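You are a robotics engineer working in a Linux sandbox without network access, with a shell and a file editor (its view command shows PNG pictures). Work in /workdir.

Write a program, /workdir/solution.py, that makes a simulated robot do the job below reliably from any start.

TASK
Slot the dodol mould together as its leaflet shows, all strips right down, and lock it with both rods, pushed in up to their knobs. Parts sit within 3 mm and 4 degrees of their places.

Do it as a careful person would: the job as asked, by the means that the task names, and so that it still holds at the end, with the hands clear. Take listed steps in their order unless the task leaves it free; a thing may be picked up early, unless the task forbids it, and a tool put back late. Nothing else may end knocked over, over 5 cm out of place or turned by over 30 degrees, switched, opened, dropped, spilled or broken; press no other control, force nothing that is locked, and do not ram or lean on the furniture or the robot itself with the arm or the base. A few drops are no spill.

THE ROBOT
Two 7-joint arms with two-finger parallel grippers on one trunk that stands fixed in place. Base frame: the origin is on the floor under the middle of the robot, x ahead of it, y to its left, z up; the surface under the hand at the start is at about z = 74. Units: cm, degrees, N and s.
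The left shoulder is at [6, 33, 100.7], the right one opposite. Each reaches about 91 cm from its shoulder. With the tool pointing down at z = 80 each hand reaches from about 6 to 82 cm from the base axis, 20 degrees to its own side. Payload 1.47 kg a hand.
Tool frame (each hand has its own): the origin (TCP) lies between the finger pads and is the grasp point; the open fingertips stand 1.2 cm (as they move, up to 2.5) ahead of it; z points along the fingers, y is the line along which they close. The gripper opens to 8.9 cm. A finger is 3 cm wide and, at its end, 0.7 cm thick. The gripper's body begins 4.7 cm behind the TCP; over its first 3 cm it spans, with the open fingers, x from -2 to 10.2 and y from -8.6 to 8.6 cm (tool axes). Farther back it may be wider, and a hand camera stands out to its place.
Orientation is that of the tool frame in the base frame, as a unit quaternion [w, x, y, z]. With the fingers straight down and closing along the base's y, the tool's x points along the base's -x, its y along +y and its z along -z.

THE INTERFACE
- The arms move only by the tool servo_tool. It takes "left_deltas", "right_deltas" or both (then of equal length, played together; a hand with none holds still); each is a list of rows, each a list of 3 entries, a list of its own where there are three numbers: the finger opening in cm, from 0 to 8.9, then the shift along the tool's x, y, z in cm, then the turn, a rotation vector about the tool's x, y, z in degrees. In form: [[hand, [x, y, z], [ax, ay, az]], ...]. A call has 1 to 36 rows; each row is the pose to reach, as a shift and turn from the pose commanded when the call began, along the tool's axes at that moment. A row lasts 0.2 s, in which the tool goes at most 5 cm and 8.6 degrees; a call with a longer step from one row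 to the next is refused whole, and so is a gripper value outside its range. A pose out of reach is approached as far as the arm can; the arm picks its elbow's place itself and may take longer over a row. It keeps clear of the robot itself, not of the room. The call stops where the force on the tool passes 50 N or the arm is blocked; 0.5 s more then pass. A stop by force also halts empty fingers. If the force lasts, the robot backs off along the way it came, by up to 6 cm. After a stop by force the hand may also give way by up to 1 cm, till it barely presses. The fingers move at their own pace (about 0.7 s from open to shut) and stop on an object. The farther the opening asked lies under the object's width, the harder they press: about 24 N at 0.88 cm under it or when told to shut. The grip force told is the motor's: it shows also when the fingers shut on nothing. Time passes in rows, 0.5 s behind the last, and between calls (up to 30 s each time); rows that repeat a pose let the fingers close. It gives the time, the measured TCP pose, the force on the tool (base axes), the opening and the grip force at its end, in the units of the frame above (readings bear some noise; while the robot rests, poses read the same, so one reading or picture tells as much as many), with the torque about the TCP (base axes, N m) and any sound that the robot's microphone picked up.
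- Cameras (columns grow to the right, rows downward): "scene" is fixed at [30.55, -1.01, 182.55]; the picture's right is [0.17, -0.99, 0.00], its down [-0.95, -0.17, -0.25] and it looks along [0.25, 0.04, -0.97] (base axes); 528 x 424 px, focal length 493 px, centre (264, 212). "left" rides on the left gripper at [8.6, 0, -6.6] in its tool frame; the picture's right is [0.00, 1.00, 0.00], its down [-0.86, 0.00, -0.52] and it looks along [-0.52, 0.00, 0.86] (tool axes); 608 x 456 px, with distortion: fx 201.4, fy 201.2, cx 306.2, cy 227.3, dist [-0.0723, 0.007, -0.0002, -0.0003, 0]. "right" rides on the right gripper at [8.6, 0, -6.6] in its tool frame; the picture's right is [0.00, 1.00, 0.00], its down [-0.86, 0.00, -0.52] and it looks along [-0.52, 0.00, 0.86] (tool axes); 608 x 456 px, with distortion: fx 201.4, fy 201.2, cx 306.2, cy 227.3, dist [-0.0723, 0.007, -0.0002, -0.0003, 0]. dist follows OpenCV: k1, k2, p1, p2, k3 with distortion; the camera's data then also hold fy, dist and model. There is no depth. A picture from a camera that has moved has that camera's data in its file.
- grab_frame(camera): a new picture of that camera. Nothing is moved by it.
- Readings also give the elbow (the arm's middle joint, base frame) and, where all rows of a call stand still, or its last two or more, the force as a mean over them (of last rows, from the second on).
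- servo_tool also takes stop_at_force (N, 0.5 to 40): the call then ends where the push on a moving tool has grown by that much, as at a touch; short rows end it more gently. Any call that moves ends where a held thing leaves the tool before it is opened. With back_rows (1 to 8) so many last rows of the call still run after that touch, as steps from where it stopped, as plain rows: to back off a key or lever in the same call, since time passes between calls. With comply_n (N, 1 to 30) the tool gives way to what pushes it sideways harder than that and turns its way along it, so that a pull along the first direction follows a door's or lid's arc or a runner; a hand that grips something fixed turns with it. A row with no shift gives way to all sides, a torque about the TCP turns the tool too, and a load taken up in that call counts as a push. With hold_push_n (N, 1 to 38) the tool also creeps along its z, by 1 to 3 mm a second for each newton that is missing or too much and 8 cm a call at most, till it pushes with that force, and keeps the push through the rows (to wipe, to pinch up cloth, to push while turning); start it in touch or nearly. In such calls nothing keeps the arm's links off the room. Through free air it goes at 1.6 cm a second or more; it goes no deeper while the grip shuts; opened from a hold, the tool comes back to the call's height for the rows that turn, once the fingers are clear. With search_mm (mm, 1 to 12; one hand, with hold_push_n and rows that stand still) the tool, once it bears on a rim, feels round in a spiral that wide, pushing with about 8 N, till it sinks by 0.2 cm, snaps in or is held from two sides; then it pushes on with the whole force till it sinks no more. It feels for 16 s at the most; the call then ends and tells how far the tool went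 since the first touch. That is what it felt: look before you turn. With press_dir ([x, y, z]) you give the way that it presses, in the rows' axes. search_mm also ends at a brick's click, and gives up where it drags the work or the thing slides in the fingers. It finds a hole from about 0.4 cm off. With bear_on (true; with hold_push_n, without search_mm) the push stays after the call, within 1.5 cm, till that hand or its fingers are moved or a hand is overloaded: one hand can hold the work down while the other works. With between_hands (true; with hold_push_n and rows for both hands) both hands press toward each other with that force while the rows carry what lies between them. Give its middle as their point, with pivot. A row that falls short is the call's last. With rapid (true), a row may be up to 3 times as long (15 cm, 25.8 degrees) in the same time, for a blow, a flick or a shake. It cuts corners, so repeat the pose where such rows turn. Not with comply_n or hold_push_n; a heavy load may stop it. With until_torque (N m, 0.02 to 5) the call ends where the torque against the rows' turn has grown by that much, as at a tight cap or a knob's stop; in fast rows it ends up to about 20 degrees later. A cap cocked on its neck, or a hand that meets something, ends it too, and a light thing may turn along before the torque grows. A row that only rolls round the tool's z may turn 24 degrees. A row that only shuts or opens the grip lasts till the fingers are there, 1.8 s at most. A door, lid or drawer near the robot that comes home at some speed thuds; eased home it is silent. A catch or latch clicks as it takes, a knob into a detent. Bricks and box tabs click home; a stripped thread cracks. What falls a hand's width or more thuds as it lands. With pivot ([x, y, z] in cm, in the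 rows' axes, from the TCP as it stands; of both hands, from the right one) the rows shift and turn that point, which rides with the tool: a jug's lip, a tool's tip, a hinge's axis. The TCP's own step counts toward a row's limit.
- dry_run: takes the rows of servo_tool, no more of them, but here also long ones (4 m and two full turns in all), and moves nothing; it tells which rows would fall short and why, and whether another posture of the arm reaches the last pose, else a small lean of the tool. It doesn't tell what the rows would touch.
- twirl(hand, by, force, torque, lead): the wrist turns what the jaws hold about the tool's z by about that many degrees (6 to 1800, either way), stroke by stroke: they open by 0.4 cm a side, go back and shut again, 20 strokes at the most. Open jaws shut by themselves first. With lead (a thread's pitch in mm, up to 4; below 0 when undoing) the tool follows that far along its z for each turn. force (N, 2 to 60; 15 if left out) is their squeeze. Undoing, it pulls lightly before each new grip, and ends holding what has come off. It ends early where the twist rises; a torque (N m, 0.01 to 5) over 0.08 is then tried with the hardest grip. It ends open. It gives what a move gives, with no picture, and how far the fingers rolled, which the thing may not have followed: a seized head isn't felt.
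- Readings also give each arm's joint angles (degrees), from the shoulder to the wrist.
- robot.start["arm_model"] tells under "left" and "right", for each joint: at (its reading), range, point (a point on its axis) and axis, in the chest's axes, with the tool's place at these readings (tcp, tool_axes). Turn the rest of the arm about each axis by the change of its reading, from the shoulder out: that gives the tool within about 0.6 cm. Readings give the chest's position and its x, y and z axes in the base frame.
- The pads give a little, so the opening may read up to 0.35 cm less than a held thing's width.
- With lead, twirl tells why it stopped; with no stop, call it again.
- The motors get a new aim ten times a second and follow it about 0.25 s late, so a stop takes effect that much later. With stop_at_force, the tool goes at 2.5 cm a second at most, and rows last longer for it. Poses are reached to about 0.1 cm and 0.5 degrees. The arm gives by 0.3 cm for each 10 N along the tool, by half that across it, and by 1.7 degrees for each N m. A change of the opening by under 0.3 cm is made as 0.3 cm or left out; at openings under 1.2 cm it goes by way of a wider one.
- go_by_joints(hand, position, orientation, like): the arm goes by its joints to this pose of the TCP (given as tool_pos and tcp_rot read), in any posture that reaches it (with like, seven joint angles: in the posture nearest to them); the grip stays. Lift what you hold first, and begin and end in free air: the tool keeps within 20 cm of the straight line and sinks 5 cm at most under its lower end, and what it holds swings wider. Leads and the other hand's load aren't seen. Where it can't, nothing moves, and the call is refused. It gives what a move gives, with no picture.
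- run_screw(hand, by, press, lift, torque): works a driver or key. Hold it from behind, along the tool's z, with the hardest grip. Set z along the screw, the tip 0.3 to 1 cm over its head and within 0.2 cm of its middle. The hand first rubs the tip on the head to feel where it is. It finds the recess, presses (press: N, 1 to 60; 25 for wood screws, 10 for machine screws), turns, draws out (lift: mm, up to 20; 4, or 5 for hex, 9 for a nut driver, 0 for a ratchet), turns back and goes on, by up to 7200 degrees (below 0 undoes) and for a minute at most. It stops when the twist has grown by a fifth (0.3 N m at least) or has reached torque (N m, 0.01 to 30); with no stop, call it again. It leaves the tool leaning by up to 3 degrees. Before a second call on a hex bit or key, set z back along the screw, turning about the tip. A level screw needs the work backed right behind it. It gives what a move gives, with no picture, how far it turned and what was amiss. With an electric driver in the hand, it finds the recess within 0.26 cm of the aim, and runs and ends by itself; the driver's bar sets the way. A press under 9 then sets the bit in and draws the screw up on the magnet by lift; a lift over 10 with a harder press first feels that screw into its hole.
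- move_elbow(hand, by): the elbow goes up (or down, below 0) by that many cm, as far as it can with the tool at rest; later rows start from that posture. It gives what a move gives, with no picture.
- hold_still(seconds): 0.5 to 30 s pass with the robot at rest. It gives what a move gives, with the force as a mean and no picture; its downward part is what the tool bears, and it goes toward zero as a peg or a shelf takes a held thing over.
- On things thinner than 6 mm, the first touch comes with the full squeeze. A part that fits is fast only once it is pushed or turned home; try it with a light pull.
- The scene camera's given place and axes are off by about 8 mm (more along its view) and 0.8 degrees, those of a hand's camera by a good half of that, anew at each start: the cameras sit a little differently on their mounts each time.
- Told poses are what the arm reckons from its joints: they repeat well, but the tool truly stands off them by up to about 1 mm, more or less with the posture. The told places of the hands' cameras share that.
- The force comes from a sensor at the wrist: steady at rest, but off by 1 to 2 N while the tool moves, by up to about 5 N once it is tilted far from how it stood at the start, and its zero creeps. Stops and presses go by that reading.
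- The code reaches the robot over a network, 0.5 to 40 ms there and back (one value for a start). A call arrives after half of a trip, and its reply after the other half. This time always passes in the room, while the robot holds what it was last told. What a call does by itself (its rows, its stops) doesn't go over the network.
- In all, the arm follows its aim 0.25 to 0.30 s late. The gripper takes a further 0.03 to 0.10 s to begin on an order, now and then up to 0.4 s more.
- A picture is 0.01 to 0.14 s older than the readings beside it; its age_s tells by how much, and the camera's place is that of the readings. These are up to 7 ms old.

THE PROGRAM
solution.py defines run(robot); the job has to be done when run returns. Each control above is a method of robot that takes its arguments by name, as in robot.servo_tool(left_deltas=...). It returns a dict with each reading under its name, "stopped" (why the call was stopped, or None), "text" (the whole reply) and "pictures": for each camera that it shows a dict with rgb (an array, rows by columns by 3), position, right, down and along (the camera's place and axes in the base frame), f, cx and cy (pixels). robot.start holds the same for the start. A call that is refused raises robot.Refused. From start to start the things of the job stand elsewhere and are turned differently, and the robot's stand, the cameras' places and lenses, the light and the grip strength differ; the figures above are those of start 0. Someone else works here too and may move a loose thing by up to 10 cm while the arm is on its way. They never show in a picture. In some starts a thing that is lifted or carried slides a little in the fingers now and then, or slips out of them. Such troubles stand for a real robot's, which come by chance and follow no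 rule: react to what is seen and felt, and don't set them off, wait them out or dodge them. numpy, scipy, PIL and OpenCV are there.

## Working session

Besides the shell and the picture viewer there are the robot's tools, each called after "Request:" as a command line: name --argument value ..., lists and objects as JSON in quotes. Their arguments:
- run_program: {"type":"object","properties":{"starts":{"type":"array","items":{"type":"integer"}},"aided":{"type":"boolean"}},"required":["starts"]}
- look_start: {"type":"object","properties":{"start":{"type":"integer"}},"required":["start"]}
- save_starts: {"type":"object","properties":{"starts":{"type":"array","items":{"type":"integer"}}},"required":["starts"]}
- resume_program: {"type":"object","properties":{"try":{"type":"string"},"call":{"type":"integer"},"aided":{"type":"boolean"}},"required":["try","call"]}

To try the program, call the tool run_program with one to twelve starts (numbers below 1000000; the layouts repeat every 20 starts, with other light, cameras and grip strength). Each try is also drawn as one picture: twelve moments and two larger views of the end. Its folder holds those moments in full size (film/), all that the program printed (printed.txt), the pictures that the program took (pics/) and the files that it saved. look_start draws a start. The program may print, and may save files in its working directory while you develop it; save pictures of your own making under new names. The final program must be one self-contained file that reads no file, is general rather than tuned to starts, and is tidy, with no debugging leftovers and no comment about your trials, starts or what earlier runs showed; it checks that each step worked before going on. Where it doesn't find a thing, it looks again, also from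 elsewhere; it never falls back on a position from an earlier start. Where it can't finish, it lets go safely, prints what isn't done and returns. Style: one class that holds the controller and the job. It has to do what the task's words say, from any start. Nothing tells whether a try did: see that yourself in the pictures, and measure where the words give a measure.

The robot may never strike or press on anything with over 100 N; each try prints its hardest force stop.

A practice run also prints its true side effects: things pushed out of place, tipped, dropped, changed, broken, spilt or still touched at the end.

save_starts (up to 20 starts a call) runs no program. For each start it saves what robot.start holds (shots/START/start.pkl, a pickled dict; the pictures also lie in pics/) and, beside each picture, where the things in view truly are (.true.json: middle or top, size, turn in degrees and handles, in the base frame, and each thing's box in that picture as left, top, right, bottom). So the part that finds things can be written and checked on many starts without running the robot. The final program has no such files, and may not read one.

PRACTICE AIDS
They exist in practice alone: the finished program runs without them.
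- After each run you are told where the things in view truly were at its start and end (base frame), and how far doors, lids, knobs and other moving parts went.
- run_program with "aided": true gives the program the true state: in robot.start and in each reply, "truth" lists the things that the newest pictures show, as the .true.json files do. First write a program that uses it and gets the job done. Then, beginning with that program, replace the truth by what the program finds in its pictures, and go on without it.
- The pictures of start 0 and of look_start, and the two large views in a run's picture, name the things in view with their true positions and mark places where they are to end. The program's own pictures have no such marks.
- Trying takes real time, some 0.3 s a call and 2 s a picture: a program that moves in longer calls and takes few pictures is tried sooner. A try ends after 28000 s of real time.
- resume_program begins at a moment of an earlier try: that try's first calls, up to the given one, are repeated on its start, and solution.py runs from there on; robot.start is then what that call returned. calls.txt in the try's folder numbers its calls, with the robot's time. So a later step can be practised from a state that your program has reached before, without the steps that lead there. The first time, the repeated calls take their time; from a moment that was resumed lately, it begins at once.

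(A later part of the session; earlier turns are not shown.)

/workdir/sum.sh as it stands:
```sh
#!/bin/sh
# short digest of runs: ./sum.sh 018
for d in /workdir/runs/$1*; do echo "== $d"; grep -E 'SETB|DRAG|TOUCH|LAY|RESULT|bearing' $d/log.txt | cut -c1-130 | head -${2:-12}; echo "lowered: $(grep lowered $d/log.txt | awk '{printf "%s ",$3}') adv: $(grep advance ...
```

```bash
cd /workdir; ./sum.sh 039 30
```

```text
== /workdir/runs/039_start82
784.9 TOUCH right [ 58.27 -14.61  79.3  180.     0.     0.  ] 2.9240459825600507
800.3 SETBACK the base had to be pushed away from a short divider
839.6 TOUCH right [ 56.94 -13.41  82.15 180.     0.     0.  ] 4.560688441586585
861.5 DRAG short divider [ 56.94 -13.41  74.65] [ 0.01  2.4  -0.  ] 4
864.6 SETBACK a short divider had to be drawn into the open
908.8 TOUCH right [ 57.09 -12.3   81.75 180.     0.     0.  ] 4.7499999999999964
929.3 DRAG short divider [ 57.09 -12.3   74.25] [0.08 1.3  0.  ] 4
932.0 SETBACK a short divider had to be drawn into the open
1301.7 RESULT []
lowered: 0.01 -0.02 0.06  adv: 0.00 0.35 0.01 0.32  1301.7 cpu 71
```

View /workdir/runs/039_start82/film.png

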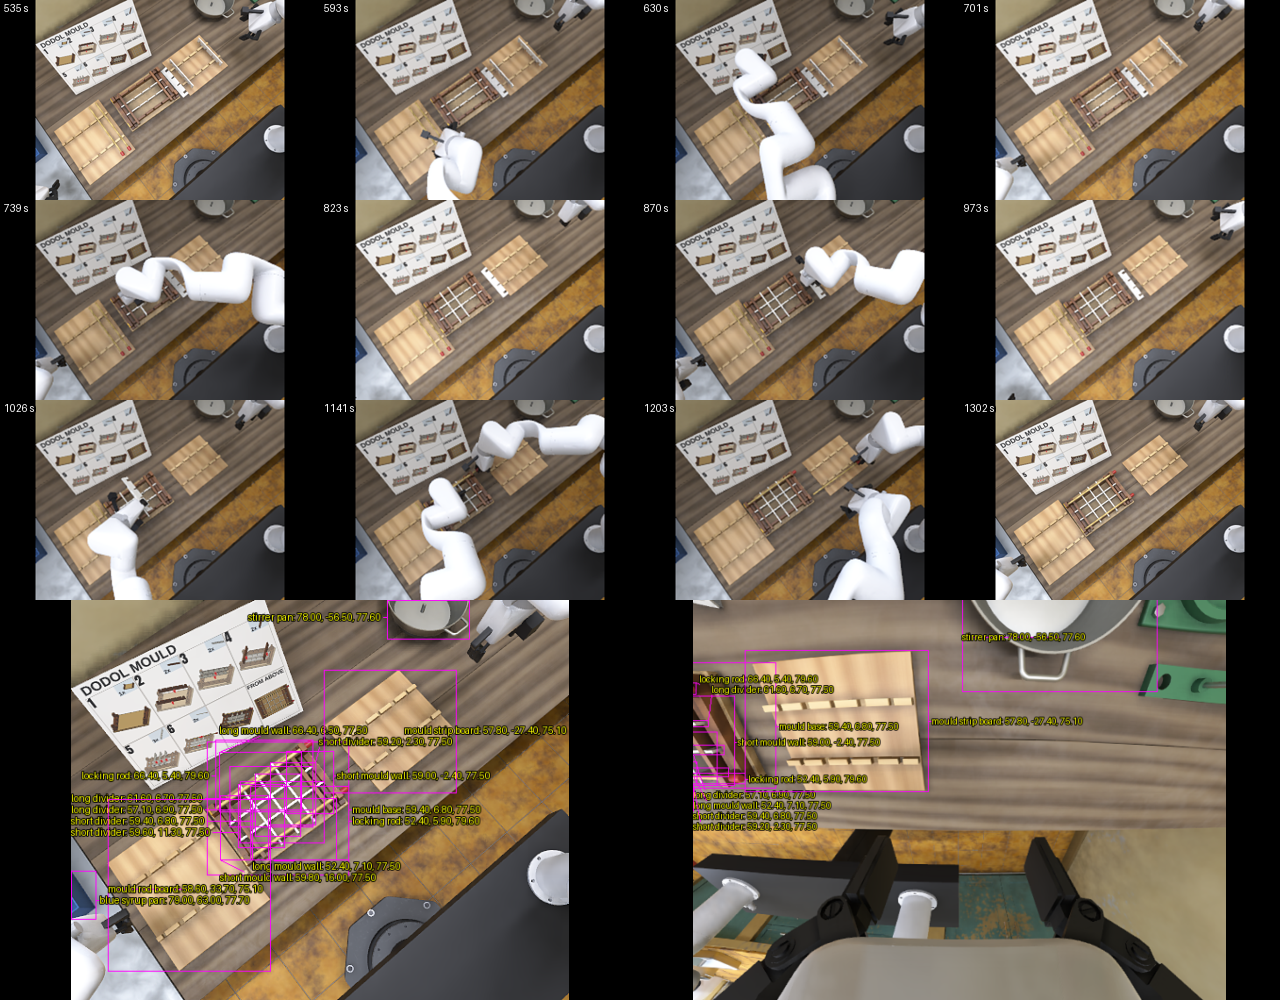

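```bash
cd /workdir; cat src/a_head.py
```

```text
"""Slot the dodol mould together in the leaflet's order and lock it with both rods.

Lengths are in cm, angles in degrees, and poses are 4 x 4 matrices in the robot's base frame.
Things are found by their colour and then measured by fitting their edges in the hand cameras'
pictures. One hand carries a part while the other watches it from the side.
"""
from itertools import islice, product
from types import SimpleNamespace as Record

import cv2
import numpy as np
from scipy.ndimage import grey_dilation
from scipy.optimize import least_squares
from scipy.spatial.transform import Rotation

# The robot.
HANDS = ("left", "right")
OTHER = {"left": "right", "right": "left"}
SIDE = {"left": 1, "right": -1}
SHOULDER = {"left": np.array([6, 33, 100.7]), "right": np.array([6, -33, 100.7])}
UPPER_ARM, FOREARM, FOREARM_KINK, WRIST_OFFSET, WRIST_TO_TCP = 29.8, 35.1, 0.22, 7.6, 24.7
ARM_RADIUS, FULL_REACH = 6.5, 64.2
WIDE_OPEN, FINGERTIP, FINGER_HALF_WIDTH = 8.9, 2.5, 1.5
TABLE, SAFE_HEIGHT, UP = 74.0, 83.0, np.array([0, 0, 1.0])

# The mould, in the base's own frame: x across, y toward the capped posts, z up from the table.
FLOOR, COMB_TOP, POST_TOP = 1.8, 3.6, 6.9
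POST_INNER, POST_OUTER, CAP_OUTER, HOLE_HEIGHT = 11.92, 13.2, 13.5, 5.75
LONG_WALL_AT, LONG_DIVIDER_AT, SHORT_WALL_AT, SHORT_DIVIDER_AT = 7.02, 2.255, 9.27, 4.51
WALL, DIVIDER, STRIP_HEIGHT, LONG, SHORT = 1.0, 0.5, 3.4, 23.1, 17.4
SLOT_PLAY, NOTCH_DEPTH, CHAMFER = 0.07, 1.74, 0.15
ROD, ROD_RADIUS, KNOB, KNOB_RADIUS = 28.1, 0.385, 2.0, 0.75

# How high over the table a rack bears its parts.
RACK_BED = 1.2

# How much wider than a part the fingers stand to take it, to let it go and to pass it on.
TAKING, LEAVING, PASSING = 1.6, 0.8, 3.0

# How far a dragged part lags behind the fingers.
DRAG_LAG = 0.3

# How far short of its place a part may sit and still count as right home.
HOME = 0.14

# How far ahead the base may stand before its far seats get hard to reach.
FAR_OFF = 60

# How many setbacks in a row are borne, and how many in all.
PATIENCE, MOST_SETBACKS = 10, 40

# The share of its edge points that a thing must show to count as seen, among the work and elsewhere.
SURE, CERTAIN = 0.36, 0.58

# The base plate's shade against the table's and the base's bars', and the grid on which things are sought.
PLATE_OVER_TABLE, PLATE_OVER_BARS = np.array([0.02, 0.1, 0.35]), np.array([-0.14, 0.06, 0.52])
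GRID, LYING_HEIGHTS = 0.3, np.arange(0.5, 7.5, 0.8)

# What is raised where a step did not work out.
Setback = RuntimeError


# ---------------------------------------------------------------- poses

def shift(x=0.0, y=0.0, z=0.0):
    pose = np.eye(4)
    pose[:3, 3] = x, y, z
    return pose


def twist(step):
    """The pose made of a shift and a rotation vector."""
    pose = shift(*step[:3])
    pose[:3, :3] = Rotation.from_rotvec(step[3:], degrees=True).as_matrix()
    return pose


def untwist(pose):
    return np.r_[pose[:3, 3], Rotation.from_matrix(pose[:3, :3]).as_rotvec(degrees=True)]


def turn(x=0.0, y=0.0, z=0.0):
    return twist(np.array([0, 0, 0, x, y, z], float))


def inv(pose):
    return np.linalg.inv(pose)


def carry(pose, points):
    return np.asarray(points) @ pose[:3, :3].T + pose[:3, 3]


def unit(vectors):
    return vectors / np.maximum(np.linalg.norm(vectors, axis=-1, keepdims=True), 1e-9)


def bearing(vector):
    return np.degrees(np.arctan2(vector[1], vector[0]))


def on_table(pose):
    return shift(*pose[:2, 3], TABLE) @ turn(z=bearing(pose[:, 0]))


def levelled(pose):
    """The nearest pose in which x is level and y or z stands upright."""
    roll = np.degrees(np.arctan2(pose[2, 1], pose[2, 2]))
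    return shift(*pose[:3, 3]) @ turn(z=bearing(pose[:, 0])) @ turn(x=90 * round(roll / 90))


def pointing(heading, lean):
    """A hand that points down, its camera toward `heading`, its wrist leaning back from there."""
    return turn(z=heading) @ turn(y=-lean) @ turn(x=180)


CAMERA = shift(8.6, 0, -6.6) @ turn(y=-31.2) @ turn(z=90)


def dot(a, b):
    return np.sum(a * b, axis=-1, keepdims=True)


def forearm_frame(wrist):
    """For a wrist's place from its shoulder, elbow up: the elbow, and the forearm's three axes."""
    reach, ahead = np.sqrt(dot(wrist, wrist)), unit(wrist * [1, 1, 0])
    fold = np.clip((FOREARM ** 2 + reach ** 2 - UPPER_ARM ** 2) / (2 * FOREARM * reach), -1, 1)
    rise = np.arcsin(wrist[..., 2:] / reach) - np.arccos(fold)
    along, beside = ahead * np.cos(rise - FOREARM_KINK) + UP * np.sin(rise - FOREARM_KINK), np.cross(UP, ahead)
    return wrist - FOREARM * (ahead * np.cos(rise) + UP * np.sin(rise)), along, beside, np.cross(beside, along)


def posture(hand, tools):
    """The arm, elbow up, for one or many poses of its hand: its reach and its wrist's angles."""
    axis = tools[..., :3, 2]
    flange = tools[..., :3, 3] - WRIST_TO_TCP * axis - SHOULDER[hand]
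    along = unit(flange * [1, 1, 0])
    for _ in range(4):
        outward = unit(along - dot(along, axis) * axis)
        wrist = flange - WRIST_OFFSET * outward
        elbow, along, beside, under = forearm_frame(wrist)
    bend, swing, roll = np.degrees([
        np.arccos(np.clip(dot(along, axis), -1, 1)), np.arctan2(dot(beside, axis), dot(under, axis)),
        np.arctan2(dot(outward, tools[..., :3, 1]), dot(outward, tools[..., :3, 0]))])[..., 0]
    return Record(reach=np.linalg.norm(wrist, axis=-1), bend=bend, swing=swing, roll=roll,
                  wrist=wrist + SHOULDER[hand], elbow=elbow + SHOULDER[hand])


def tool_pose(hand, wrist, bend, swing, roll):
    """The hand's pose for a posture of its arm."""
    _, along, beside, under = forearm_frame(wrist - SHOULDER[hand])
    pose = shift(*wrist)
    pose[:3, :3] = np.column_stack([-under, -beside, along])
    return pose @ turn(z=swing) @ turn(y=-bend) @ shift(WRIST_OFFSET, 0, WRIST_TO_TCP) @ turn(z=-roll)


def comfort(hand, tools):
    """Near 1 where the arm takes a pose with ease, falling to 0 at the limits that it keeps to."""
    arm = posture(hand, tools)
    return np.min([(FULL_REACH - arm.reach) / 7, (arm.reach - 22) / 5, (arm.bend - 8) / 30,
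                   (100 - np.abs(arm.swing)) / 35, (150 - np.abs(arm.roll)) / 40,
                   np.ones_like(arm.reach)], axis=0) * (1 - np.abs(arm.roll) / 600)


# ---------------------------------------------------------------- shapes

def span(*ranges):
    """A box, as its lowest and its highest corner."""
    return np.sort(np.array(ranges, float), axis=1).T


def corners(boxes):
    return np.array([corner for box in boxes for corner in product(*np.transpose(box))])


def hull(boxes):
    return np.array([[boxes[:, 0].min(0), boxes[:, 1].max(0)]])


def underside(pose, boxes):
    """The height of the lowest point of some boxes."""
    return pose[2, 3] + (boxes * pose[2, :3]).min(1).sum(1).min()


def slab(height):
    """All that lies under a height, as a pose and boxes."""
    return np.eye(4), np.array([span((0, 150), (-150, 150), (0, height))])


def extruded(profile, ends, axis=1):
    """The edges of a profile that is drawn out along x or y."""
    def point(across, height, end):
        return (end, across, height) if axis == 0 else (across, end, height)
    edges = []
    for here, there in zip(profile, profile[1:] + profile[:1]):
        edges += [(point(*here, end), point(*there, end)) for end in ends]
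        edges.append([point(*here, end) for end in ends])
    return edges


def box_edges(box):
    (x0, y0, z0), (x1, y1, z1) = box
    return extruded([(x0, z0), (x1, z0), (x1, z1), (x0, z1)], (y0, y1))


def comb(length, slots, bottom, floor, top, thickness):
    """The outline and the teeth of a bar with chamfered slots, given as (place, width)."""
    outline, teeth, start = [(-length / 2, bottom), (-length / 2, top)], [], -length / 2
    for place, width in sorted(slots):
        low, high = place - (width + SLOT_PLAY) / 2, place + (width + SLOT_PLAY) / 2
        outline += [(low - CHAMFER, top), (low, top - CHAMFER), (low, floor),
                    (high, floor), (high, top - CHAMFER), (high + CHAMFER, top)]
        teeth.append(span((start, low), thickness, (floor, top)))
        start = high
    teeth.append(span((start, length / 2), thickness, (floor, top)))
    return outline + [(length / 2, top), (length / 2, bottom)], teeth


def make_shape(name, edges, boxes, pattern, heights, colour=None, density=0, **more):
    """A thing's solid boxes, with points spread along its edges.

    Its pattern tells how it looks from above: for each colour, weighted patches (weight, x range,
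    y range) that should or should not show it. They are sought at the heights given.
    """
    points, tangents = [], []
    for start, end in np.array(edges, float).reshape(-1, 2, 3):
        length = np.linalg.norm(end - start)
        if length > 0.25:
            count = int(max(1.6 * np.sqrt(length), density * length) + 0.5)
            points += [start + (end - start) * (k + 0.5) / count for k in range(count)]
            tangents += [(end - start) / length] * count
    return Record(name=name, points=np.array(points), tangents=np.array(tangents),
                  boxes=np.array(boxes), pattern=pattern, heights=heights, colour=colour, **more)


LONG_SLOTS = [(side * place, width) for side in (-1, 1)
              for place, width in ((LONG_WALL_AT, WALL), (LONG_DIVIDER_AT, DIVIDER))]
SHORT_SLOTS = [(0, DIVIDER)] + [(side * place, width) for side in (-1, 1) for place, width
                                in ((SHORT_WALL_AT, WALL), (SHORT_DIVIDER_AT, DIVIDER))]


def skin(boxes):
    """Points spread over the faces of some boxes, with their normals and the areas they stand for."""
    points, normals, areas = [], [], []
    for (low, high), normal in product(boxes, np.vstack([np.eye(3), -np.eye(3)])):
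        size = np.where(normal == 0, high - low, 1)
        counts = np.maximum(np.round(size / [0.4, 1, 0.8]) * (normal == 0), 1).astype(int)
        for cell in np.ndindex(*counts):
            share = np.where(normal == 0, np.add(cell, 0.5) / counts, normal > 0)
            points.append(low + (high - low) * share + 0.02 * normal)
            normals.append(normal)
            areas.append(np.prod(size / counts))
    return np.array(points), np.array(normals), np.array(areas)


def strip_shape(name, length, width):
    """x runs along a strip and z is up: long ones are notched on top, short ones below."""
    half, faces = STRIP_HEIGHT / 2, (-width / 2, width / 2)
    slots, up = (SHORT_SLOTS, 1) if length == LONG else (LONG_SLOTS, -1)
    outline, teeth = comb(length, slots, -half, half - NOTCH_DEPTH, half, faces)
    boxes = np.sort(np.multiply(teeth + [span((-length / 2, length / 2), faces, (-half, half - NOTCH_DEPTH))],
                                [1, 1, up]), axis=1)
    colour, ends = "brown" if width == WALL else "white", (-length / 2, length / 2)
    patches = [(1, ends, faces), (-0.35, ends, (-2.8, -2)), (-0.35, ends, (2, 2.8)),
               (-0.2, (ends[0] - 2.5, ends[0] - 0.5), faces), (-0.2, (ends[1] + 0.5, ends[1] + 2.5), faces)]
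    return make_shape(name, extruded([(x, up * z) for x, z in outline], faces), boxes, {colour: patches},
                      LYING_HEIGHTS, colour, 0.9, length=length, width=width, skin=skin(boxes))


def base_shape():
    boxes = [span((-9.47, 9.47), (-14, 14), (0.35, FLOOR))]
    edges = box_edges(boxes[0])
    for end in (-1, 1):
        depth = (end * 10.51, end * 11.6)
        outline, teeth = comb(18.02, LONG_SLOTS, FLOOR, FLOOR, COMB_TOP, depth)
        bar = [(11.6, FLOOR), (13.42, FLOOR), (13.42, 3.81), (11.9, 3.81), (11.6, COMB_TOP)]
        edges += extruded(outline, depth) + extruded([(end * y, z) for y, z in bar], (-9, 9), 0)
        boxes += teeth + [span((-9, 9), (end * 11.6, end * 13.42), (FLOOR, COMB_TOP)),
                          span((-9, 9), (end * 11.9, end * 13.42), (FLOOR, 3.81))]
        for x in (-LONG_WALL_AT, LONG_WALL_AT):
            outer = CAP_OUTER if end > 0 else -POST_OUTER
            boxes.append(span((x - 1.09, x + 1.09), (end * POST_INNER, outer), (3.81, POST_TOP)))
            edges += box_edges(boxes[-1])
            rim = [(x + 0.51 * np.cos(a), HOLE_HEIGHT + 0.51 * np.sin(a))
                   for a in np.linspace(0, 2 * np.pi, 12)]
            for y in [POST_INNER] if end > 0 else [-POST_INNER, outer]:
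                edges += [((a[0], y, a[1]), (b[0], y, b[1])) for a, b in zip(rim, rim[1:])]
    bars = [(0.5, (-9, 9), (-13.4, -10.5)), (0.5, (-9, 9), (10.5, 13.4)), (-0.5, (-9, 9), (-9, 9))]
    return make_shape("base", edges, boxes, {"brown": bars, "tan": [(0.3, (-9, 9), (-9, 9))]}, [2.8])


def rod_shape():
    """x runs from the knob to the tip. A rod's outline depends on the view: see rod_outline."""
    boxes = [span((-ROD / 2, KNOB - ROD / 2), *[(-KNOB_RADIUS, KNOB_RADIUS)] * 2),
             span((KNOB - ROD / 2, ROD / 2), *[(-ROD_RADIUS, ROD_RADIUS)] * 2)]
    shaft, knob = boxes[1][:, 0], boxes[0][:, 0]
    pattern = {"yellow": [(0.7, shaft, (-0.3, 0.3)), (-0.3, shaft, (-1.6, -0.9)), (-0.3, shaft, (0.9, 1.6))],
               "red": [(0.8, knob, (-0.6, 0.6))]}
    return make_shape("rod", [], boxes, pattern, LYING_HEIGHTS, "yellow", length=ROD, width=2 * ROD_RADIUS,
                      skin=skin([span(shaft, (-0.15, 0.15), (-0.15, 0.15))]))


def rod_outline(eye):
    """Points and tangents of a rod's outline as it is seen from `eye`, in the rod's frame."""
    axis, toward = np.array([1.0, 0, 0]), unit(eye * [0, 1, 1])
    beside = np.cross(axis, toward)
    points, tangents = [], []
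    for first, last, count, radius in ((KNOB + 0.8, ROD - 0.8, 30, ROD_RADIUS),
                                       (0.5, KNOB - 0.4, 5, KNOB_RADIUS)):
        near = min(radius / np.hypot(*eye[1:]), 1.0)
        for x, side in product(np.linspace(first, last, count) - ROD / 2, (-1, 1)):
            points.append(x * axis + radius * (near * toward + side * np.sqrt(1 - near ** 2) * beside))
            tangents.append(axis)
    for x, outward in ((0.05 - ROD / 2, -1), (KNOB - 0.05 - ROD / 2, 1)):
        facing = (eye[0] - x) * outward > 0
        for angle in np.radians([-55, -40, -25, -10, 10, 25, 40, 55]):
            if not (facing and outward > 0):
                radial = np.cos(angle) * toward * (-1 if facing else 1) + np.sin(angle) * beside
                points.append(x * axis + (KNOB_RADIUS - 0.1) * radial)
                tangents.append(np.cross(axis, radial))
    points += [ROD / 2 * axis + aside * beside for aside in (-0.08, 0, 0.08)]
    return np.array(points), np.array(tangents + [beside] * 3)


def fingertip(gap):
    """How far the fingers' tips stand ahead of the tool's origin."""
    return np.interp(gap, [3.4, 5, 7, WIDE_OPEN], [FINGERTIP, 2.3, 1.9, 1.22])


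def hand_boxes(gap):
    """The gripper with its camera, in the tool's frame. The fingers' tips come first."""
    tip, wide = fingertip(gap), (-FINGER_HALF_WIDTH, FINGER_HALF_WIDTH)
    boxes = [span(wide, (side * gap / 2, side * (gap / 2 + thick)), (tip - near, tip - far))
             for thick, near, far in ((0.68, 0, 0.9), (1.25, 0.9, 3.9), (1.8, 3.9, 4.8),
                                      (3.2, 4.8, 5.6), (4.9, 5.6, 9)) for side in (-1, 1)]
    return np.array(boxes + [span((-2.8, 2.8), (-5.2, 5.2), (-4.1, -7)),
                             span((-6.5, 4), (-5.2, 5.2), (-7, -20)),
                             span((6.9, 10.3), (-1.7, 1.7), (-4.7, -10))])


def clearance(pose_a, boxes_a, pose_b, boxes_b):
    """For each box of the first set, the least gap to the second; below zero they overlap."""
    axes_a, axes_b = pose_a[:3, :3].T, pose_b[:3, :3].T
    crossed = np.cross(axes_a[:, None], axes_b[None]).reshape(9, 3)
    axes = np.vstack([axes_a, axes_b, unit(crossed[np.linalg.norm(crossed, axis=1) > 0.02])]).T
    middle_a, middle_b = (carry(pose, boxes.mean(1)) @ axes
                          for pose, boxes in ((pose_a, boxes_a), (pose_b, boxes_b)))
    half_a = (boxes_a[:, 1] - boxes_a[:, 0]) / 2 @ np.abs(axes_a @ axes)
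    half_b = (boxes_b[:, 1] - boxes_b[:, 0]) / 2 @ np.abs(axes_b @ axes)
    return (np.abs(middle_a[:, None] - middle_b) - half_a[:, None] - half_b).max(2).min(1)


def without(things, *some):
    return [thing for thing in things if not any(thing is one for one in some)]


def gap_to(things, pose, boxes):
    """The least gap from some boxes to some things."""
    return min([clearance(pose, boxes, thing.pose, thing.shape.boxes).min() for thing in things] + [np.inf])


def distance(points, pose, boxes):
    """The least distance from some points to some boxes."""
    points = carry(inv(pose), points)[:, None]
    return np.linalg.norm(points - np.clip(points, boxes[:, 0], boxes[:, 1]), axis=2).min()


def hidden(eye, points, pose, boxes, margin):
    """Which points lie behind the boxes, grown by a margin, as they are seen from `eye`."""
    local = inv(pose)
    points = carry(local, points).astype(np.float32)[:, None]
    ray = carry(local, eye).astype(np.float32) - points
    ray[np.abs(ray) < 1e-6] = 1e-6
    low, high = (boxes[:, 0] - margin - points) / ray, (boxes[:, 1] + margin - points) / ray
    enters, leaves = np.minimum(low, high).max(2), np.maximum(low, high).min(2)
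    return ((enters < leaves) & (leaves > 0) & (enters < 1)).any(1)


TRUNK = span((-30, 19), (-45, 45), (0, 200))
BASE, LOCKING_ROD = base_shape(), rod_shape()
LONG_WALL, LONG_DIVIDER = strip_shape("long wall", LONG, WALL), strip_shape("long divider", LONG, DIVIDER)
SHORT_WALL, SHORT_DIVIDER = strip_shape("short wall", SHORT, WALL), strip_shape("short divider", SHORT, DIVIDER)
PARTS = (LONG_WALL, LONG_DIVIDER, SHORT_WALL, SHORT_DIVIDER, LOCKING_ROD)
```

```bash
cd /workdir; cat src/b_vision.py
```

```text
# ---------------------------------------------------------------- seeing

def camera_pose(picture):
    pose = np.eye(4)
    pose[:3] = np.column_stack([picture[key] for key in ("right", "down", "along", "position")])
    return pose


def make_view(picture, hand, mount, hands):
    """A hand camera's picture, with the camera's pose and the hands that stand in its way."""
    image = cv2.GaussianBlur(picture["rgb"].astype(np.float32), (0, 0), 0.6)
    levels, told = np.log(image + 20), camera_pose(picture)
    return Record(hand=hand, hands=hands, lens=picture, told=told, pose=told @ mount, image=image,
                  tinted=200 * (levels - 0.6 * levels.mean(2, keepdims=True)), colours={})


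def project(view, points):
    """The pixels of some points, and which of them lie in the picture."""
    x, y, z = np.moveaxis(carry(inv(view.pose), points), -1, 0)
    depth = np.maximum(z, np.hypot(x, y) / 2.8)
    x, y = x / depth, y / depth
    k1, k2, p1, p2, k3 = view.lens["dist"]
    r = x * x + y * y
    scale = 1 + r * (k1 + r * (k2 + r * k3))
    u = (x * scale + 2 * p1 * x * y + p2 * (r + 2 * x * x)) * view.lens["f"] + view.lens["cx"]
    v = (y * scale + 2 * p2 * x * y + p1 * (r + 2 * y * y)) * view.lens["fy"] + view.lens["cy"]
    height, width = view.image.shape[:2]
    return np.stack([u, v], -1), (z > 1) & (u > 4) & (v > 4) & (u < width - 5) & (v < height - 5)


def visible(view, points, things=()):
    """Which of some points are in the picture and not behind a hand or one of the things."""
    seen = project(view, points)[1]
    for pose, boxes, margin in view.hands + [(thing.pose, thing.shape.boxes, -0.03) for thing in things]:
        seen[seen] = ~hidden(view.pose[:3, 3], points[seen], pose, boxes, margin)
    return seen


def uncovered(view, things):
    """A mask that is 0 where the picture shows a hand or one of the things, bar the base's plate."""
    mask = np.ones(view.image.shape[:2], np.float32)
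    solids = [(thing.pose, thing.shape.boxes[int(thing.shape is BASE):], 0.2) for thing in things]
    for pose, boxes, margin in view.hands + solids:
        for low, high in boxes + [[-margin], [margin]]:
            axis = np.argmax(high - low)
            rims = corners([(low, np.where(np.arange(3) == axis, low, high))])
            steps = np.linspace(0, high - low, int(max(high - low) / 3) + 2) * np.eye(3)[axis]
            pixels, inside = project(view, carry(pose, rims + steps[:, None]))
            for k in np.flatnonzero(inside[:-1].any(1) | inside[1:].any(1)):
                outline = cv2.convexHull(pixels[k:k + 2].reshape(-1, 2).round().astype(np.int32))
                cv2.fillConvexPoly(mask, outline, 0)
    return mask


def ramp(values, zero, one):
    return np.clip((values - zero) / (one - zero), 0, 1)


def shades(rgb):
    red, green, blue = np.moveaxis(np.log(rgb + 4), -1, 0)
    return np.stack([red - green, green - blue, green], -1)


def sample(image, pixels, how=cv2.INTER_LINEAR):
    return cv2.remap(image, pixels.astype(np.float32), None, how, borderMode=cv2.BORDER_REPLICATE)


def patch(pose, half_x, half_y, height):
    """A grid of points on a level rectangle."""
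    return carry(pose, list(product(np.linspace(-half_x, half_x, 15), np.linspace(-half_y, half_y, 15), [height])))


def typical_shade(views, points):
    """The typical colour at some points, as redness, yellowness and brightness."""
    colours = [sample(view.image, project(view, points)[0][None])[0][visible(view, points)] for view in views]
    return np.median(shades(np.vstack(colours)), axis=0)


def plate_shade(views, base):
    """The shade of the base's plate. As it may be overexposed, its bars and the table tell of it too."""
    bars = np.vstack([patch(base @ shift(y=end * 12.65), 5, 0.4, 3.81) for end in (-1, 1)])
    table = np.vstack([patch(base @ shift(side * 13), 1.5, 10, 0) for side in (-1, 1)])
    return np.median([typical_shade(views, patch(base, 8, 8, FLOOR)), typical_shade(views, bars) + PLATE_OVER_BARS,
                      typical_shade(views, table) + PLATE_OVER_TABLE], axis=0)


def sort_colours(view, plate):
    """Tell how much each pixel looks like each material, given the shade of the base's plate."""
    red, yellow, bright = np.moveaxis(shades(view.image) - plate.astype(np.float32), -1, 0)
    overexposed = view.image[..., 0] > 247
    red = np.where(overexposed, np.maximum(red, 0.6 * np.minimum(yellow, 0)), red)
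    view.colours = {
        "brown": ramp(red - 0.3 * np.minimum(yellow, 0.1), 0.06, 0.11) * ramp(red, 0.48, 0.36) * ramp(bright, 0, -0.2),
        "red": ramp(red, 0.28, 0.45) * ramp(yellow - red, -0.15, -0.3),
        "white": ramp(yellow + red, -0.13, -0.22) * ramp(bright, -0.55, -0.15),
        "yellow": ramp(yellow - red, 0.03, 0.12) * ramp(bright, -1.0, -0.6),
        "tan": ramp(yellow, -0.13, -0.07) * ramp(red, 0.12, 0.06) * ramp(bright, -0.7, -0.4)}


def colour_count(view, colour, points):
    """How many of some points are in sight and show a colour."""
    return sample(view.colours[colour], project(view, points)[0][None])[0] @ visible(view, points)


def edge_probes(shape, pose, view, things, searching):
    """For each visible edge point: how it moves with the pose, and the edges that lie across it.

    A rod is round and shiny, so its outline is told by tint more than by brightness.
    """
    eye = carry(inv(pose), view.pose[:3, 3])
    points, tangents = rod_outline(eye) if shape is LOCKING_ROD else (shape.points, shape.tangents)
    seen = visible(view, carry(pose, points), things)
    if shape is not LOCKING_ROD:
        seen &= ~hidden(eye, points + 0.4 * unit(eye - points), np.eye(4), shape.boxes, 0.025)
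    points, tangents = points[seen], tangents[seen]
    pixels = project(view, carry(pose, points))[0]
    flow = (project(view, carry(pose, points[:, None] + 0.01 * np.eye(3)))[0] - pixels[:, None]) / 0.01
    along = np.einsum("ni,nij->nj", tangents, flow)
    clear = np.linalg.norm(along, axis=1) > 2.5
    if clear.sum() < 6:
        return None
    points, pixels, flow, along = points[clear], pixels[clear], flow[clear], unit(along[clear])
    across = along[:, ::-1] * [1, -1]
    by_shift = np.einsum("nij,nj->ni", flow, across)
    slopes = np.hstack([by_shift, np.radians(np.cross(points, by_shift))])

    offsets = np.arange(-49, 50) / 2 if searching else np.arange(-9, 10) / 2
    lines = pixels[:, None] + offsets[:, None] * across[:, None]
    image = view.tinted if shape is LOCKING_ROD else view.image
    before, middle, after = (sample(image, lines + step * along[:, None], cv2.INTER_CUBIC) for step in (-1.2, 0, 1.2))
    profile = (before + middle + after) / 3
    rise = np.linalg.norm(profile[:, 2:] - profile[:, :-2], axis=2)
    slant = np.linalg.norm(after - before, axis=2)[:, 1:-1] / 2.4
    strength = rise ** 2 / (rise ** 2 + 4 * slant ** 2 + 25)
    if searching and shape.colour:
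        match = grey_dilation(sample(view.colours[shape.colour], lines)[:, 1:-1], size=(1, 9))
        strength *= 0.5 + 0.5 * match
    left, right = np.roll(rise, 1, 1), np.roll(rise, -1, 1)
    strength *= (rise >= left) & (rise > right)
    strength[:, [0, -1]] = 0
    places = offsets[1:-1] + 0.25 * np.clip((left - right) / np.minimum(left - 2 * rise + right, -1e-6), -1, 1)
    return slopes, strength, places


def search_step(slopes, strength, start, spread, rng):
    """The change of pose that puts the most points on edges: many random tries climb uphill."""
    chosen = rng.permutation(len(slopes))[:400]
    slopes, strength = slopes[chosen].astype(np.float32), strength[chosen]
    width, rows = strength.shape[1], np.arange(len(chosen)) * strength.shape[1]

    def scores(steps):
        places = np.clip(2 * steps.astype(np.float32) @ slopes.T + width / 2, 0, width - 1).astype(np.int32)
        return 300 * field[rows + places].mean(-1) - 0.5 * np.sum(((steps + start) / spread) ** 2, -1)

    steps = rng.normal(size=(5000, 6)) * spread * rng.uniform(0.3, 1.3, (5000, 1)) - start
    steps[0] = 0
    for blur, kept in ((1.6, 100), (1.2, 60), (1.0, 40), (0.8, 25), (0.6, 12)):
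        bell = -0.5 * (np.arange(-10, 11)[None] / 2 / blur) ** 2
        field = np.exp(grey_dilation(np.log(strength + 0.02), structure=bell)).ravel()
        steps = steps[np.argsort(-scores(steps))[:kept]]
        stride = np.linalg.cholesky(inv(3 * slopes.T @ slopes / len(slopes) / blur ** 2 + np.diag(4 / spread ** 2)))
        for _ in range(2):
            sizes = rng.uniform(0.3, 1.5, (kept, 12, 1)) * (np.arange(12) > 0)[:, None]
            tries = steps[:, None] + sizes * rng.normal(size=(kept, 12, 6)) @ stride.T
            steps = tries[np.arange(kept), scores(tries).argmax(1)]
    return steps[scores(steps).argmax()]


def fit(shape, guess, views, spread, things=(), searches=2):
    """Move a shape from a guessed pose until its edges lie on those in the pictures.

    `spread` is how far off the guess may be, along and about the shape's own axes. The result
    tells the pose, the number of edge points in sight, and the share of them that found an edge.
    """
    pose, spread, rng = guess, np.array(spread, float), np.random.default_rng(0)
    prior = np.diag(1 / spread ** 2)
    for stage in range(searches + 2):
        probes = [edge_probes(shape, pose, view, things, stage < searches) for view in views]
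        if not any(probes):
            return Record(pose=guess, count=0, share=0.0, information=prior)
        slopes, strength, places = map(np.vstack, zip(*filter(None, probes)))
        start, step, rows = untwist(inv(guess) @ pose), np.zeros(6), np.arange(len(slopes))
        if stage < searches:
            step = search_step(slopes, strength, start, spread, rng)
        for tolerance in (1.0, 0.8, 0.6, 0.6):
            misses = places - (slopes @ step)[:, None]
            merit = strength * np.exp(-0.5 * (misses / tolerance / 1.3) ** 2)
            miss, weight = misses[rows, merit.argmax(1)], merit.max(1)
            information = slopes.T @ (slopes * weight[:, None]) / 0.7 ** 2 + prior
            step = step + np.linalg.solve(information, slopes.T @ (weight * miss) / 0.7 ** 2 - prior @ (start + step))
        pose = pose @ twist(step)
    return Record(pose=pose, count=len(weight), share=weight.mean(), information=information)


def calibrate(views, base):
    """From several views of the base: its pose, and how each camera truly sits on its hand."""
    sightings = []
    for view in views:
        found = fit(BASE, base, [view], [0.8, 0.8, 0.7, 0.8, 0.8, 1.5])
        if found.count > 100 and found.share > SURE:
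            doubt = inv(found.information) + np.diag(np.repeat([0.04, 0.08], 3) ** 2)
            sightings.append((view, inv(found.pose) @ view.pose, np.linalg.cholesky(inv(doubt)).T))
    if any(sum(view.hand == hand for view, _, _ in sightings) < 3 for hand in HANDS):
        raise Setback("the cameras did not see the base well enough")

    def unpack(steps):
        return base @ twist(steps[:6]), dict(zip(HANDS, map(twist, steps[6:].reshape(2, 6))))

    def misfits(steps):
        pose, mounts = unpack(steps)
        return np.concatenate([steps / np.r_[3, 3, 0.1, 0.1, 0.1, 3, [0.5] * 12]] + [
            weights @ untwist(seen @ inv(view.told @ mounts[view.hand]) @ pose)
            for view, seen, weights in sightings])
    best = least_squares(misfits, np.zeros(18), loss="soft_l1", f_scale=2)
    log('calibration', len(sightings), np.linalg.norm(best.fun[18:].reshape(-1, 6), axis=1))  #DEV
    return unpack(best.x)


def colour_volume(views, colour, grid, known):
    """How well the pictures agree on a colour at each point of a grid, known things left out."""
    total, weight = 0, 0.25
    for view in views:
        pixels, inside = project(view, grid)
        pixels = pixels.reshape(-1, grid.shape[2], 2)
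        free = sample(uncovered(view, [t for t in known if colour in t.shape.pattern]), pixels)
        worth = free.reshape(inside.shape) * inside * (25 / np.linalg.norm(grid - view.pose[:3, 3], axis=-1)) ** 2
        total, weight = total + worth * sample(view.colours[colour], pixels).reshape(inside.shape), weight + worth
    return (total / weight).astype(np.float32)


def likely_places(shape, views, middle, known):
    """Level poses at which a shape's pattern of colours fits the table best, the best first."""
    xs, ys = middle[0] + np.arange(-33, 27, GRID), middle[1] + np.arange(-66, 66, GRID)
    heights = middle[2] + np.array(shape.heights)
    grid = np.stack(np.meshgrid(heights, xs, ys, indexing="ij"), -1)[..., [1, 2, 0]]
    volumes = {colour: colour_volume(views, colour, grid, known) for colour in shape.pattern}
    maps = {colour: volume.max(0) ** 2 for colour, volume in volumes.items()}
    offsets = np.stack(np.meshgrid(*[np.arange(-70, 71) * GRID] * 2, [0], indexing="ij"), -1)[:, :, 0]
    headings, scores = np.arange(0, 360 if shape is LOCKING_ROD else 180, 2.5), []
    for heading in headings:
        x, y = np.moveaxis(carry(turn(z=-heading), offsets), -1, 0)[:2]
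        score = 0
        for colour, patches in shape.pattern.items():
            kernel = 0
            for weight, (x0, x1), (y0, y1) in patches:
                patch = ramp(np.minimum(x - x0, x1 - x), -GRID / 2, GRID / 2) * ramp(
                    np.minimum(y - y0, y1 - y), -GRID / 2, GRID / 2)
                kernel = kernel + weight * patch / patch.sum()
            score = score + cv2.filter2D(maps[colour], -1, kernel.astype(np.float32), borderType=cv2.BORDER_CONSTANT)
        scores.append(score)
    best, heading_at = np.max(scores, 0), headings[np.argmax(scores, 0)]
    while best.max() > 0.15:
        cell = np.unravel_index(best.argmax(), best.shape)
        pose = shift(xs[cell[0]], ys[cell[1]]) @ turn(z=heading_at[cell])
        x, y = np.moveaxis(carry(inv(pose), grid[0]), -1, 0)[:2]
        best[(np.abs(x) < 8) & (np.abs(y) < 1.8)] = 0
        on_line = (np.abs(x) < 8.5) & (np.abs(y) < 0.4)
        columns = next(iter(volumes.values()))[:, on_line] ** 4 + 1e-9
        slope, level = np.polyfit(x[on_line], heights @ columns / columns.sum(0), 1, w=columns.max(0) ** 0.25)
        yield pose @ shift(z=level) @ turn(y=-np.degrees(np.arctan(slope)))


def postures(shape, place, rolls):
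    """The ways in which a shape may lie at a place, each with the doubt that is left about it."""
    if shape is BASE:
        return [(on_table(place) @ turn(z=angle), [1.2, 1.2, 0.5, 0.5, 0.5, 2.5]) for angle in (0, 90)]
    if shape is LOCKING_ROD:
        return [(place, [0.7, 0.4, 0.8, 0.01, 3, 1.5])]
    upright, flat = {"white": (1.4, 0.2), "brown": (0.2, 1.0)}[shape.colour]
    sinks = np.interp(np.abs(np.sin(np.radians(rolls))), (0, 1), (upright, flat))
    return [(shift(z=-sink) @ place @ turn(x=roll), [0.9, 0.6, 0.6, 12, 2.5, 2.5]) for roll, sink in zip(rolls, sinks)]


def colour_support(shape, pose, views, things):
    """How much of a part's surface is in sight, and the share of that which shows its colour."""
    points, normals, areas = shape.skin
    if shape.colour == "white":
        areas = areas * (normals @ pose[2, :3] > 0.6)
    seen_area = good_area = 1e-6
    for view in views:
        eye = carry(inv(pose), view.pose[:3, 3])
        facing = dot(normals, unit(eye - points))[:, 0] * areas
        seen = (facing > 0) & visible(view, carry(pose, points), things)
        if shape is not LOCKING_ROD:
            seen &= ~hidden(eye, points, np.eye(4), shape.boxes, 0)
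        if seen.any():
            pixels = project(view, carry(pose, points[seen]))[0]
            seen_area += facing[seen].sum()
            good_area += facing[seen] @ sample(view.colours[shape.colour], pixels[None])[0]
    return seen_area, good_area / seen_area


def knob_scores(pose, views, things, offsets):
    """How much the pictures speak for or against the red knob, at some offsets from its place on a rod."""
    redness = 0
    for view in views:
        toward = unit(carry(inv(pose), view.pose[:3, 3]) * [0, 1, 1])
        points = carry(pose, np.outer(offsets + (KNOB - ROD) / 2, [1, 0, 0]) + 0.5 * toward)
        red = sample(view.colours["red"], project(view, points)[0][None])[0]
        redness = redness + (red - 0.4) * visible(view, points, things)
    return ramp(np.abs(offsets[:, None] - offsets), 1.2, 0.6) @ redness


def fit_rod(shape, guess, views, spread, things, searches):
    """Fit a rod. The edges at the two ends of its knob look alike, so the knob's colour has the last word."""
    offsets = np.linspace(-8, 8, 81)
    for _ in range(2):
        found = fit(shape, guess, views, spread, things, searches)
        scores = knob_scores(found.pose, views, things, offsets)
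        in_place, offset = np.interp(0, offsets, scores), offsets[scores.argmax()]
        if abs(offset) < 0.7 or scores.max() < max(in_place + 2.5, 1.5):
            break
        if found.share > 0.45: log('   KNOB offset', offset, in_place, found.share)  #DEV
        guess = found.pose @ shift(offset)
    found.share *= in_place > -2.5
    return found


def measure(shape, guess, views, spread, things=(), searches=2):
    """Fit a shape, and judge by its edges and its colour whether it is really there.

    It is `sure` if both agree. It is `likely`, which will do for a thing that is expected there,
    if its edges are clear although shadow has taken its colour.
    """
    found = (fit_rod if shape is LOCKING_ROD else fit)(shape, guess, views, spread, things, searches)
    area, found.coloured = colour_support(shape, found.pose, views, things) if shape.colour else (1, 1)
    found.shape, found.merit = shape, area * (found.coloured - 0.5) * found.share ** 2
    in_sight = found.count > 22 * min(len(views), 2)
    found.sure = in_sight and found.share > SURE and found.coloured > 0.55
    found.likely = found.sure or in_sight and found.share > 0.62 - 0.6 * min(found.coloured, 0.33)
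    return found


def remeasure(part, views, things):
    """Measure a part near its known pose. A strip may well lie level, and right on the table."""
    if part.shape is LOCKING_ROD:
        upright = 0.15 if len(views) < 4 else 1
        spread = 0.3 * np.where(np.abs(part.pose[2, :3]) > 0.7, upright, 1)
        return measure(part.shape, part.pose, views, [*spread, 0.01, upright, 1], things)
    tries = [measure(part.shape, part.pose, views, [0.4, 0.3, 0.3, 6, 1.5, 1.5], things),
             measure(part.shape, levelled(part.pose), views, [0.4, 0.3, 0.3, 1, 0.7, 0.7], things)]
    found, points = max(tries, key=lambda one: one.share), corners(part.shape.boxes)
    bedded = shift(z=TABLE - underside(levelled(found.pose), part.shape.boxes)) @ levelled(found.pose)
    if np.abs(carry(bedded, points) - carry(found.pose, points)).max() < 0.48:
        found.pose = bedded
    return found


def measure_held(shape, tool, place, views, things):
    """Measure a part between the fingers, in which it may have slid or swung from its known place."""
    squeezed = np.abs(place[1, :3])
    spread = np.r_[0.7 - 0.5 * squeezed, 0.8 + 2.5 * squeezed]
    spread[3] *= 0.01 if shape is LOCKING_ROD else 1
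    swings, pads = (0, 6, -6, 13, -13, 21, -21, 29, -29, 37, -37), shift(z=1.6)
    tries = [measure(shape, tool @ pads @ turn(y=swing) @ inv(pads) @ place, views, spread, things) for swing in swings]
    best = tries[np.argmax([one.likely + one.share - 0.03 * bool(swing) for one, swing in zip(tries, swings)])]
    if np.linalg.norm(untwist(inv(tool @ place) @ best.pose)[3:]) > 3:
        return measure(shape, best.pose, views, spread, things, 1)
    return best


def overlap(one, other):
    """Whether two things would have to fill the same space.

    Crossed strips may pass through each other's notches, and a rod may pass through the base's posts.
    """
    if other.shape is BASE:
        solid = BASE.boxes[:1] if one.shape is LOCKING_ROD else BASE.boxes
        return clearance(one.pose, one.shape.boxes, other.pose, solid).min() < -0.6
    parallel = abs(one.pose[:3, 0] @ other.pose[:3, 0]) > 0.95
    return parallel and clearance(one.pose, hull(one.shape.boxes), other.pose, hull(other.shape.boxes))[0] < -0.25


def find(wanted, views, middle, known, thorough=False):
    """Search the table for a thing of each of the wanted shapes, which share their colours.

    The leaflet and other pale things look much like dividers, so clear edges count most.
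    """
    rolls, spare = (np.arange(0, 360, 45), 3) if thorough else (np.arange(0, 360, 90), 1)
    shapes = {shape.name: shape for shape in wanted}.values()
    tries = [measure(shape, guess, views, spread, known, 3) for shape in shapes
             for place in islice(likely_places(shape, views, middle, known), len(wanted) + spare)
             for guess, spread in postures(shape, place, rolls)]
    DEBUG(tries)  #DEV
    found, farthest = [], max(middle[0] + 12.5, known[0].pose[0, 3] + 9.5) if known else np.inf
    for best in sorted(tries, key=lambda one: -one.merit):
        among_work = best.pose[0, 3] < farthest and underside(best.pose, best.shape.boxes) > TABLE - 1
        credible = best.sure and (among_work or best.share > CERTAIN)
        if credible and not any(overlap(best, other) for other in known[:1] + found):
            found.append(best)
    return sorted(found, key=lambda one: -one.merit * one.share ** 3)[:len(wanted)]
```

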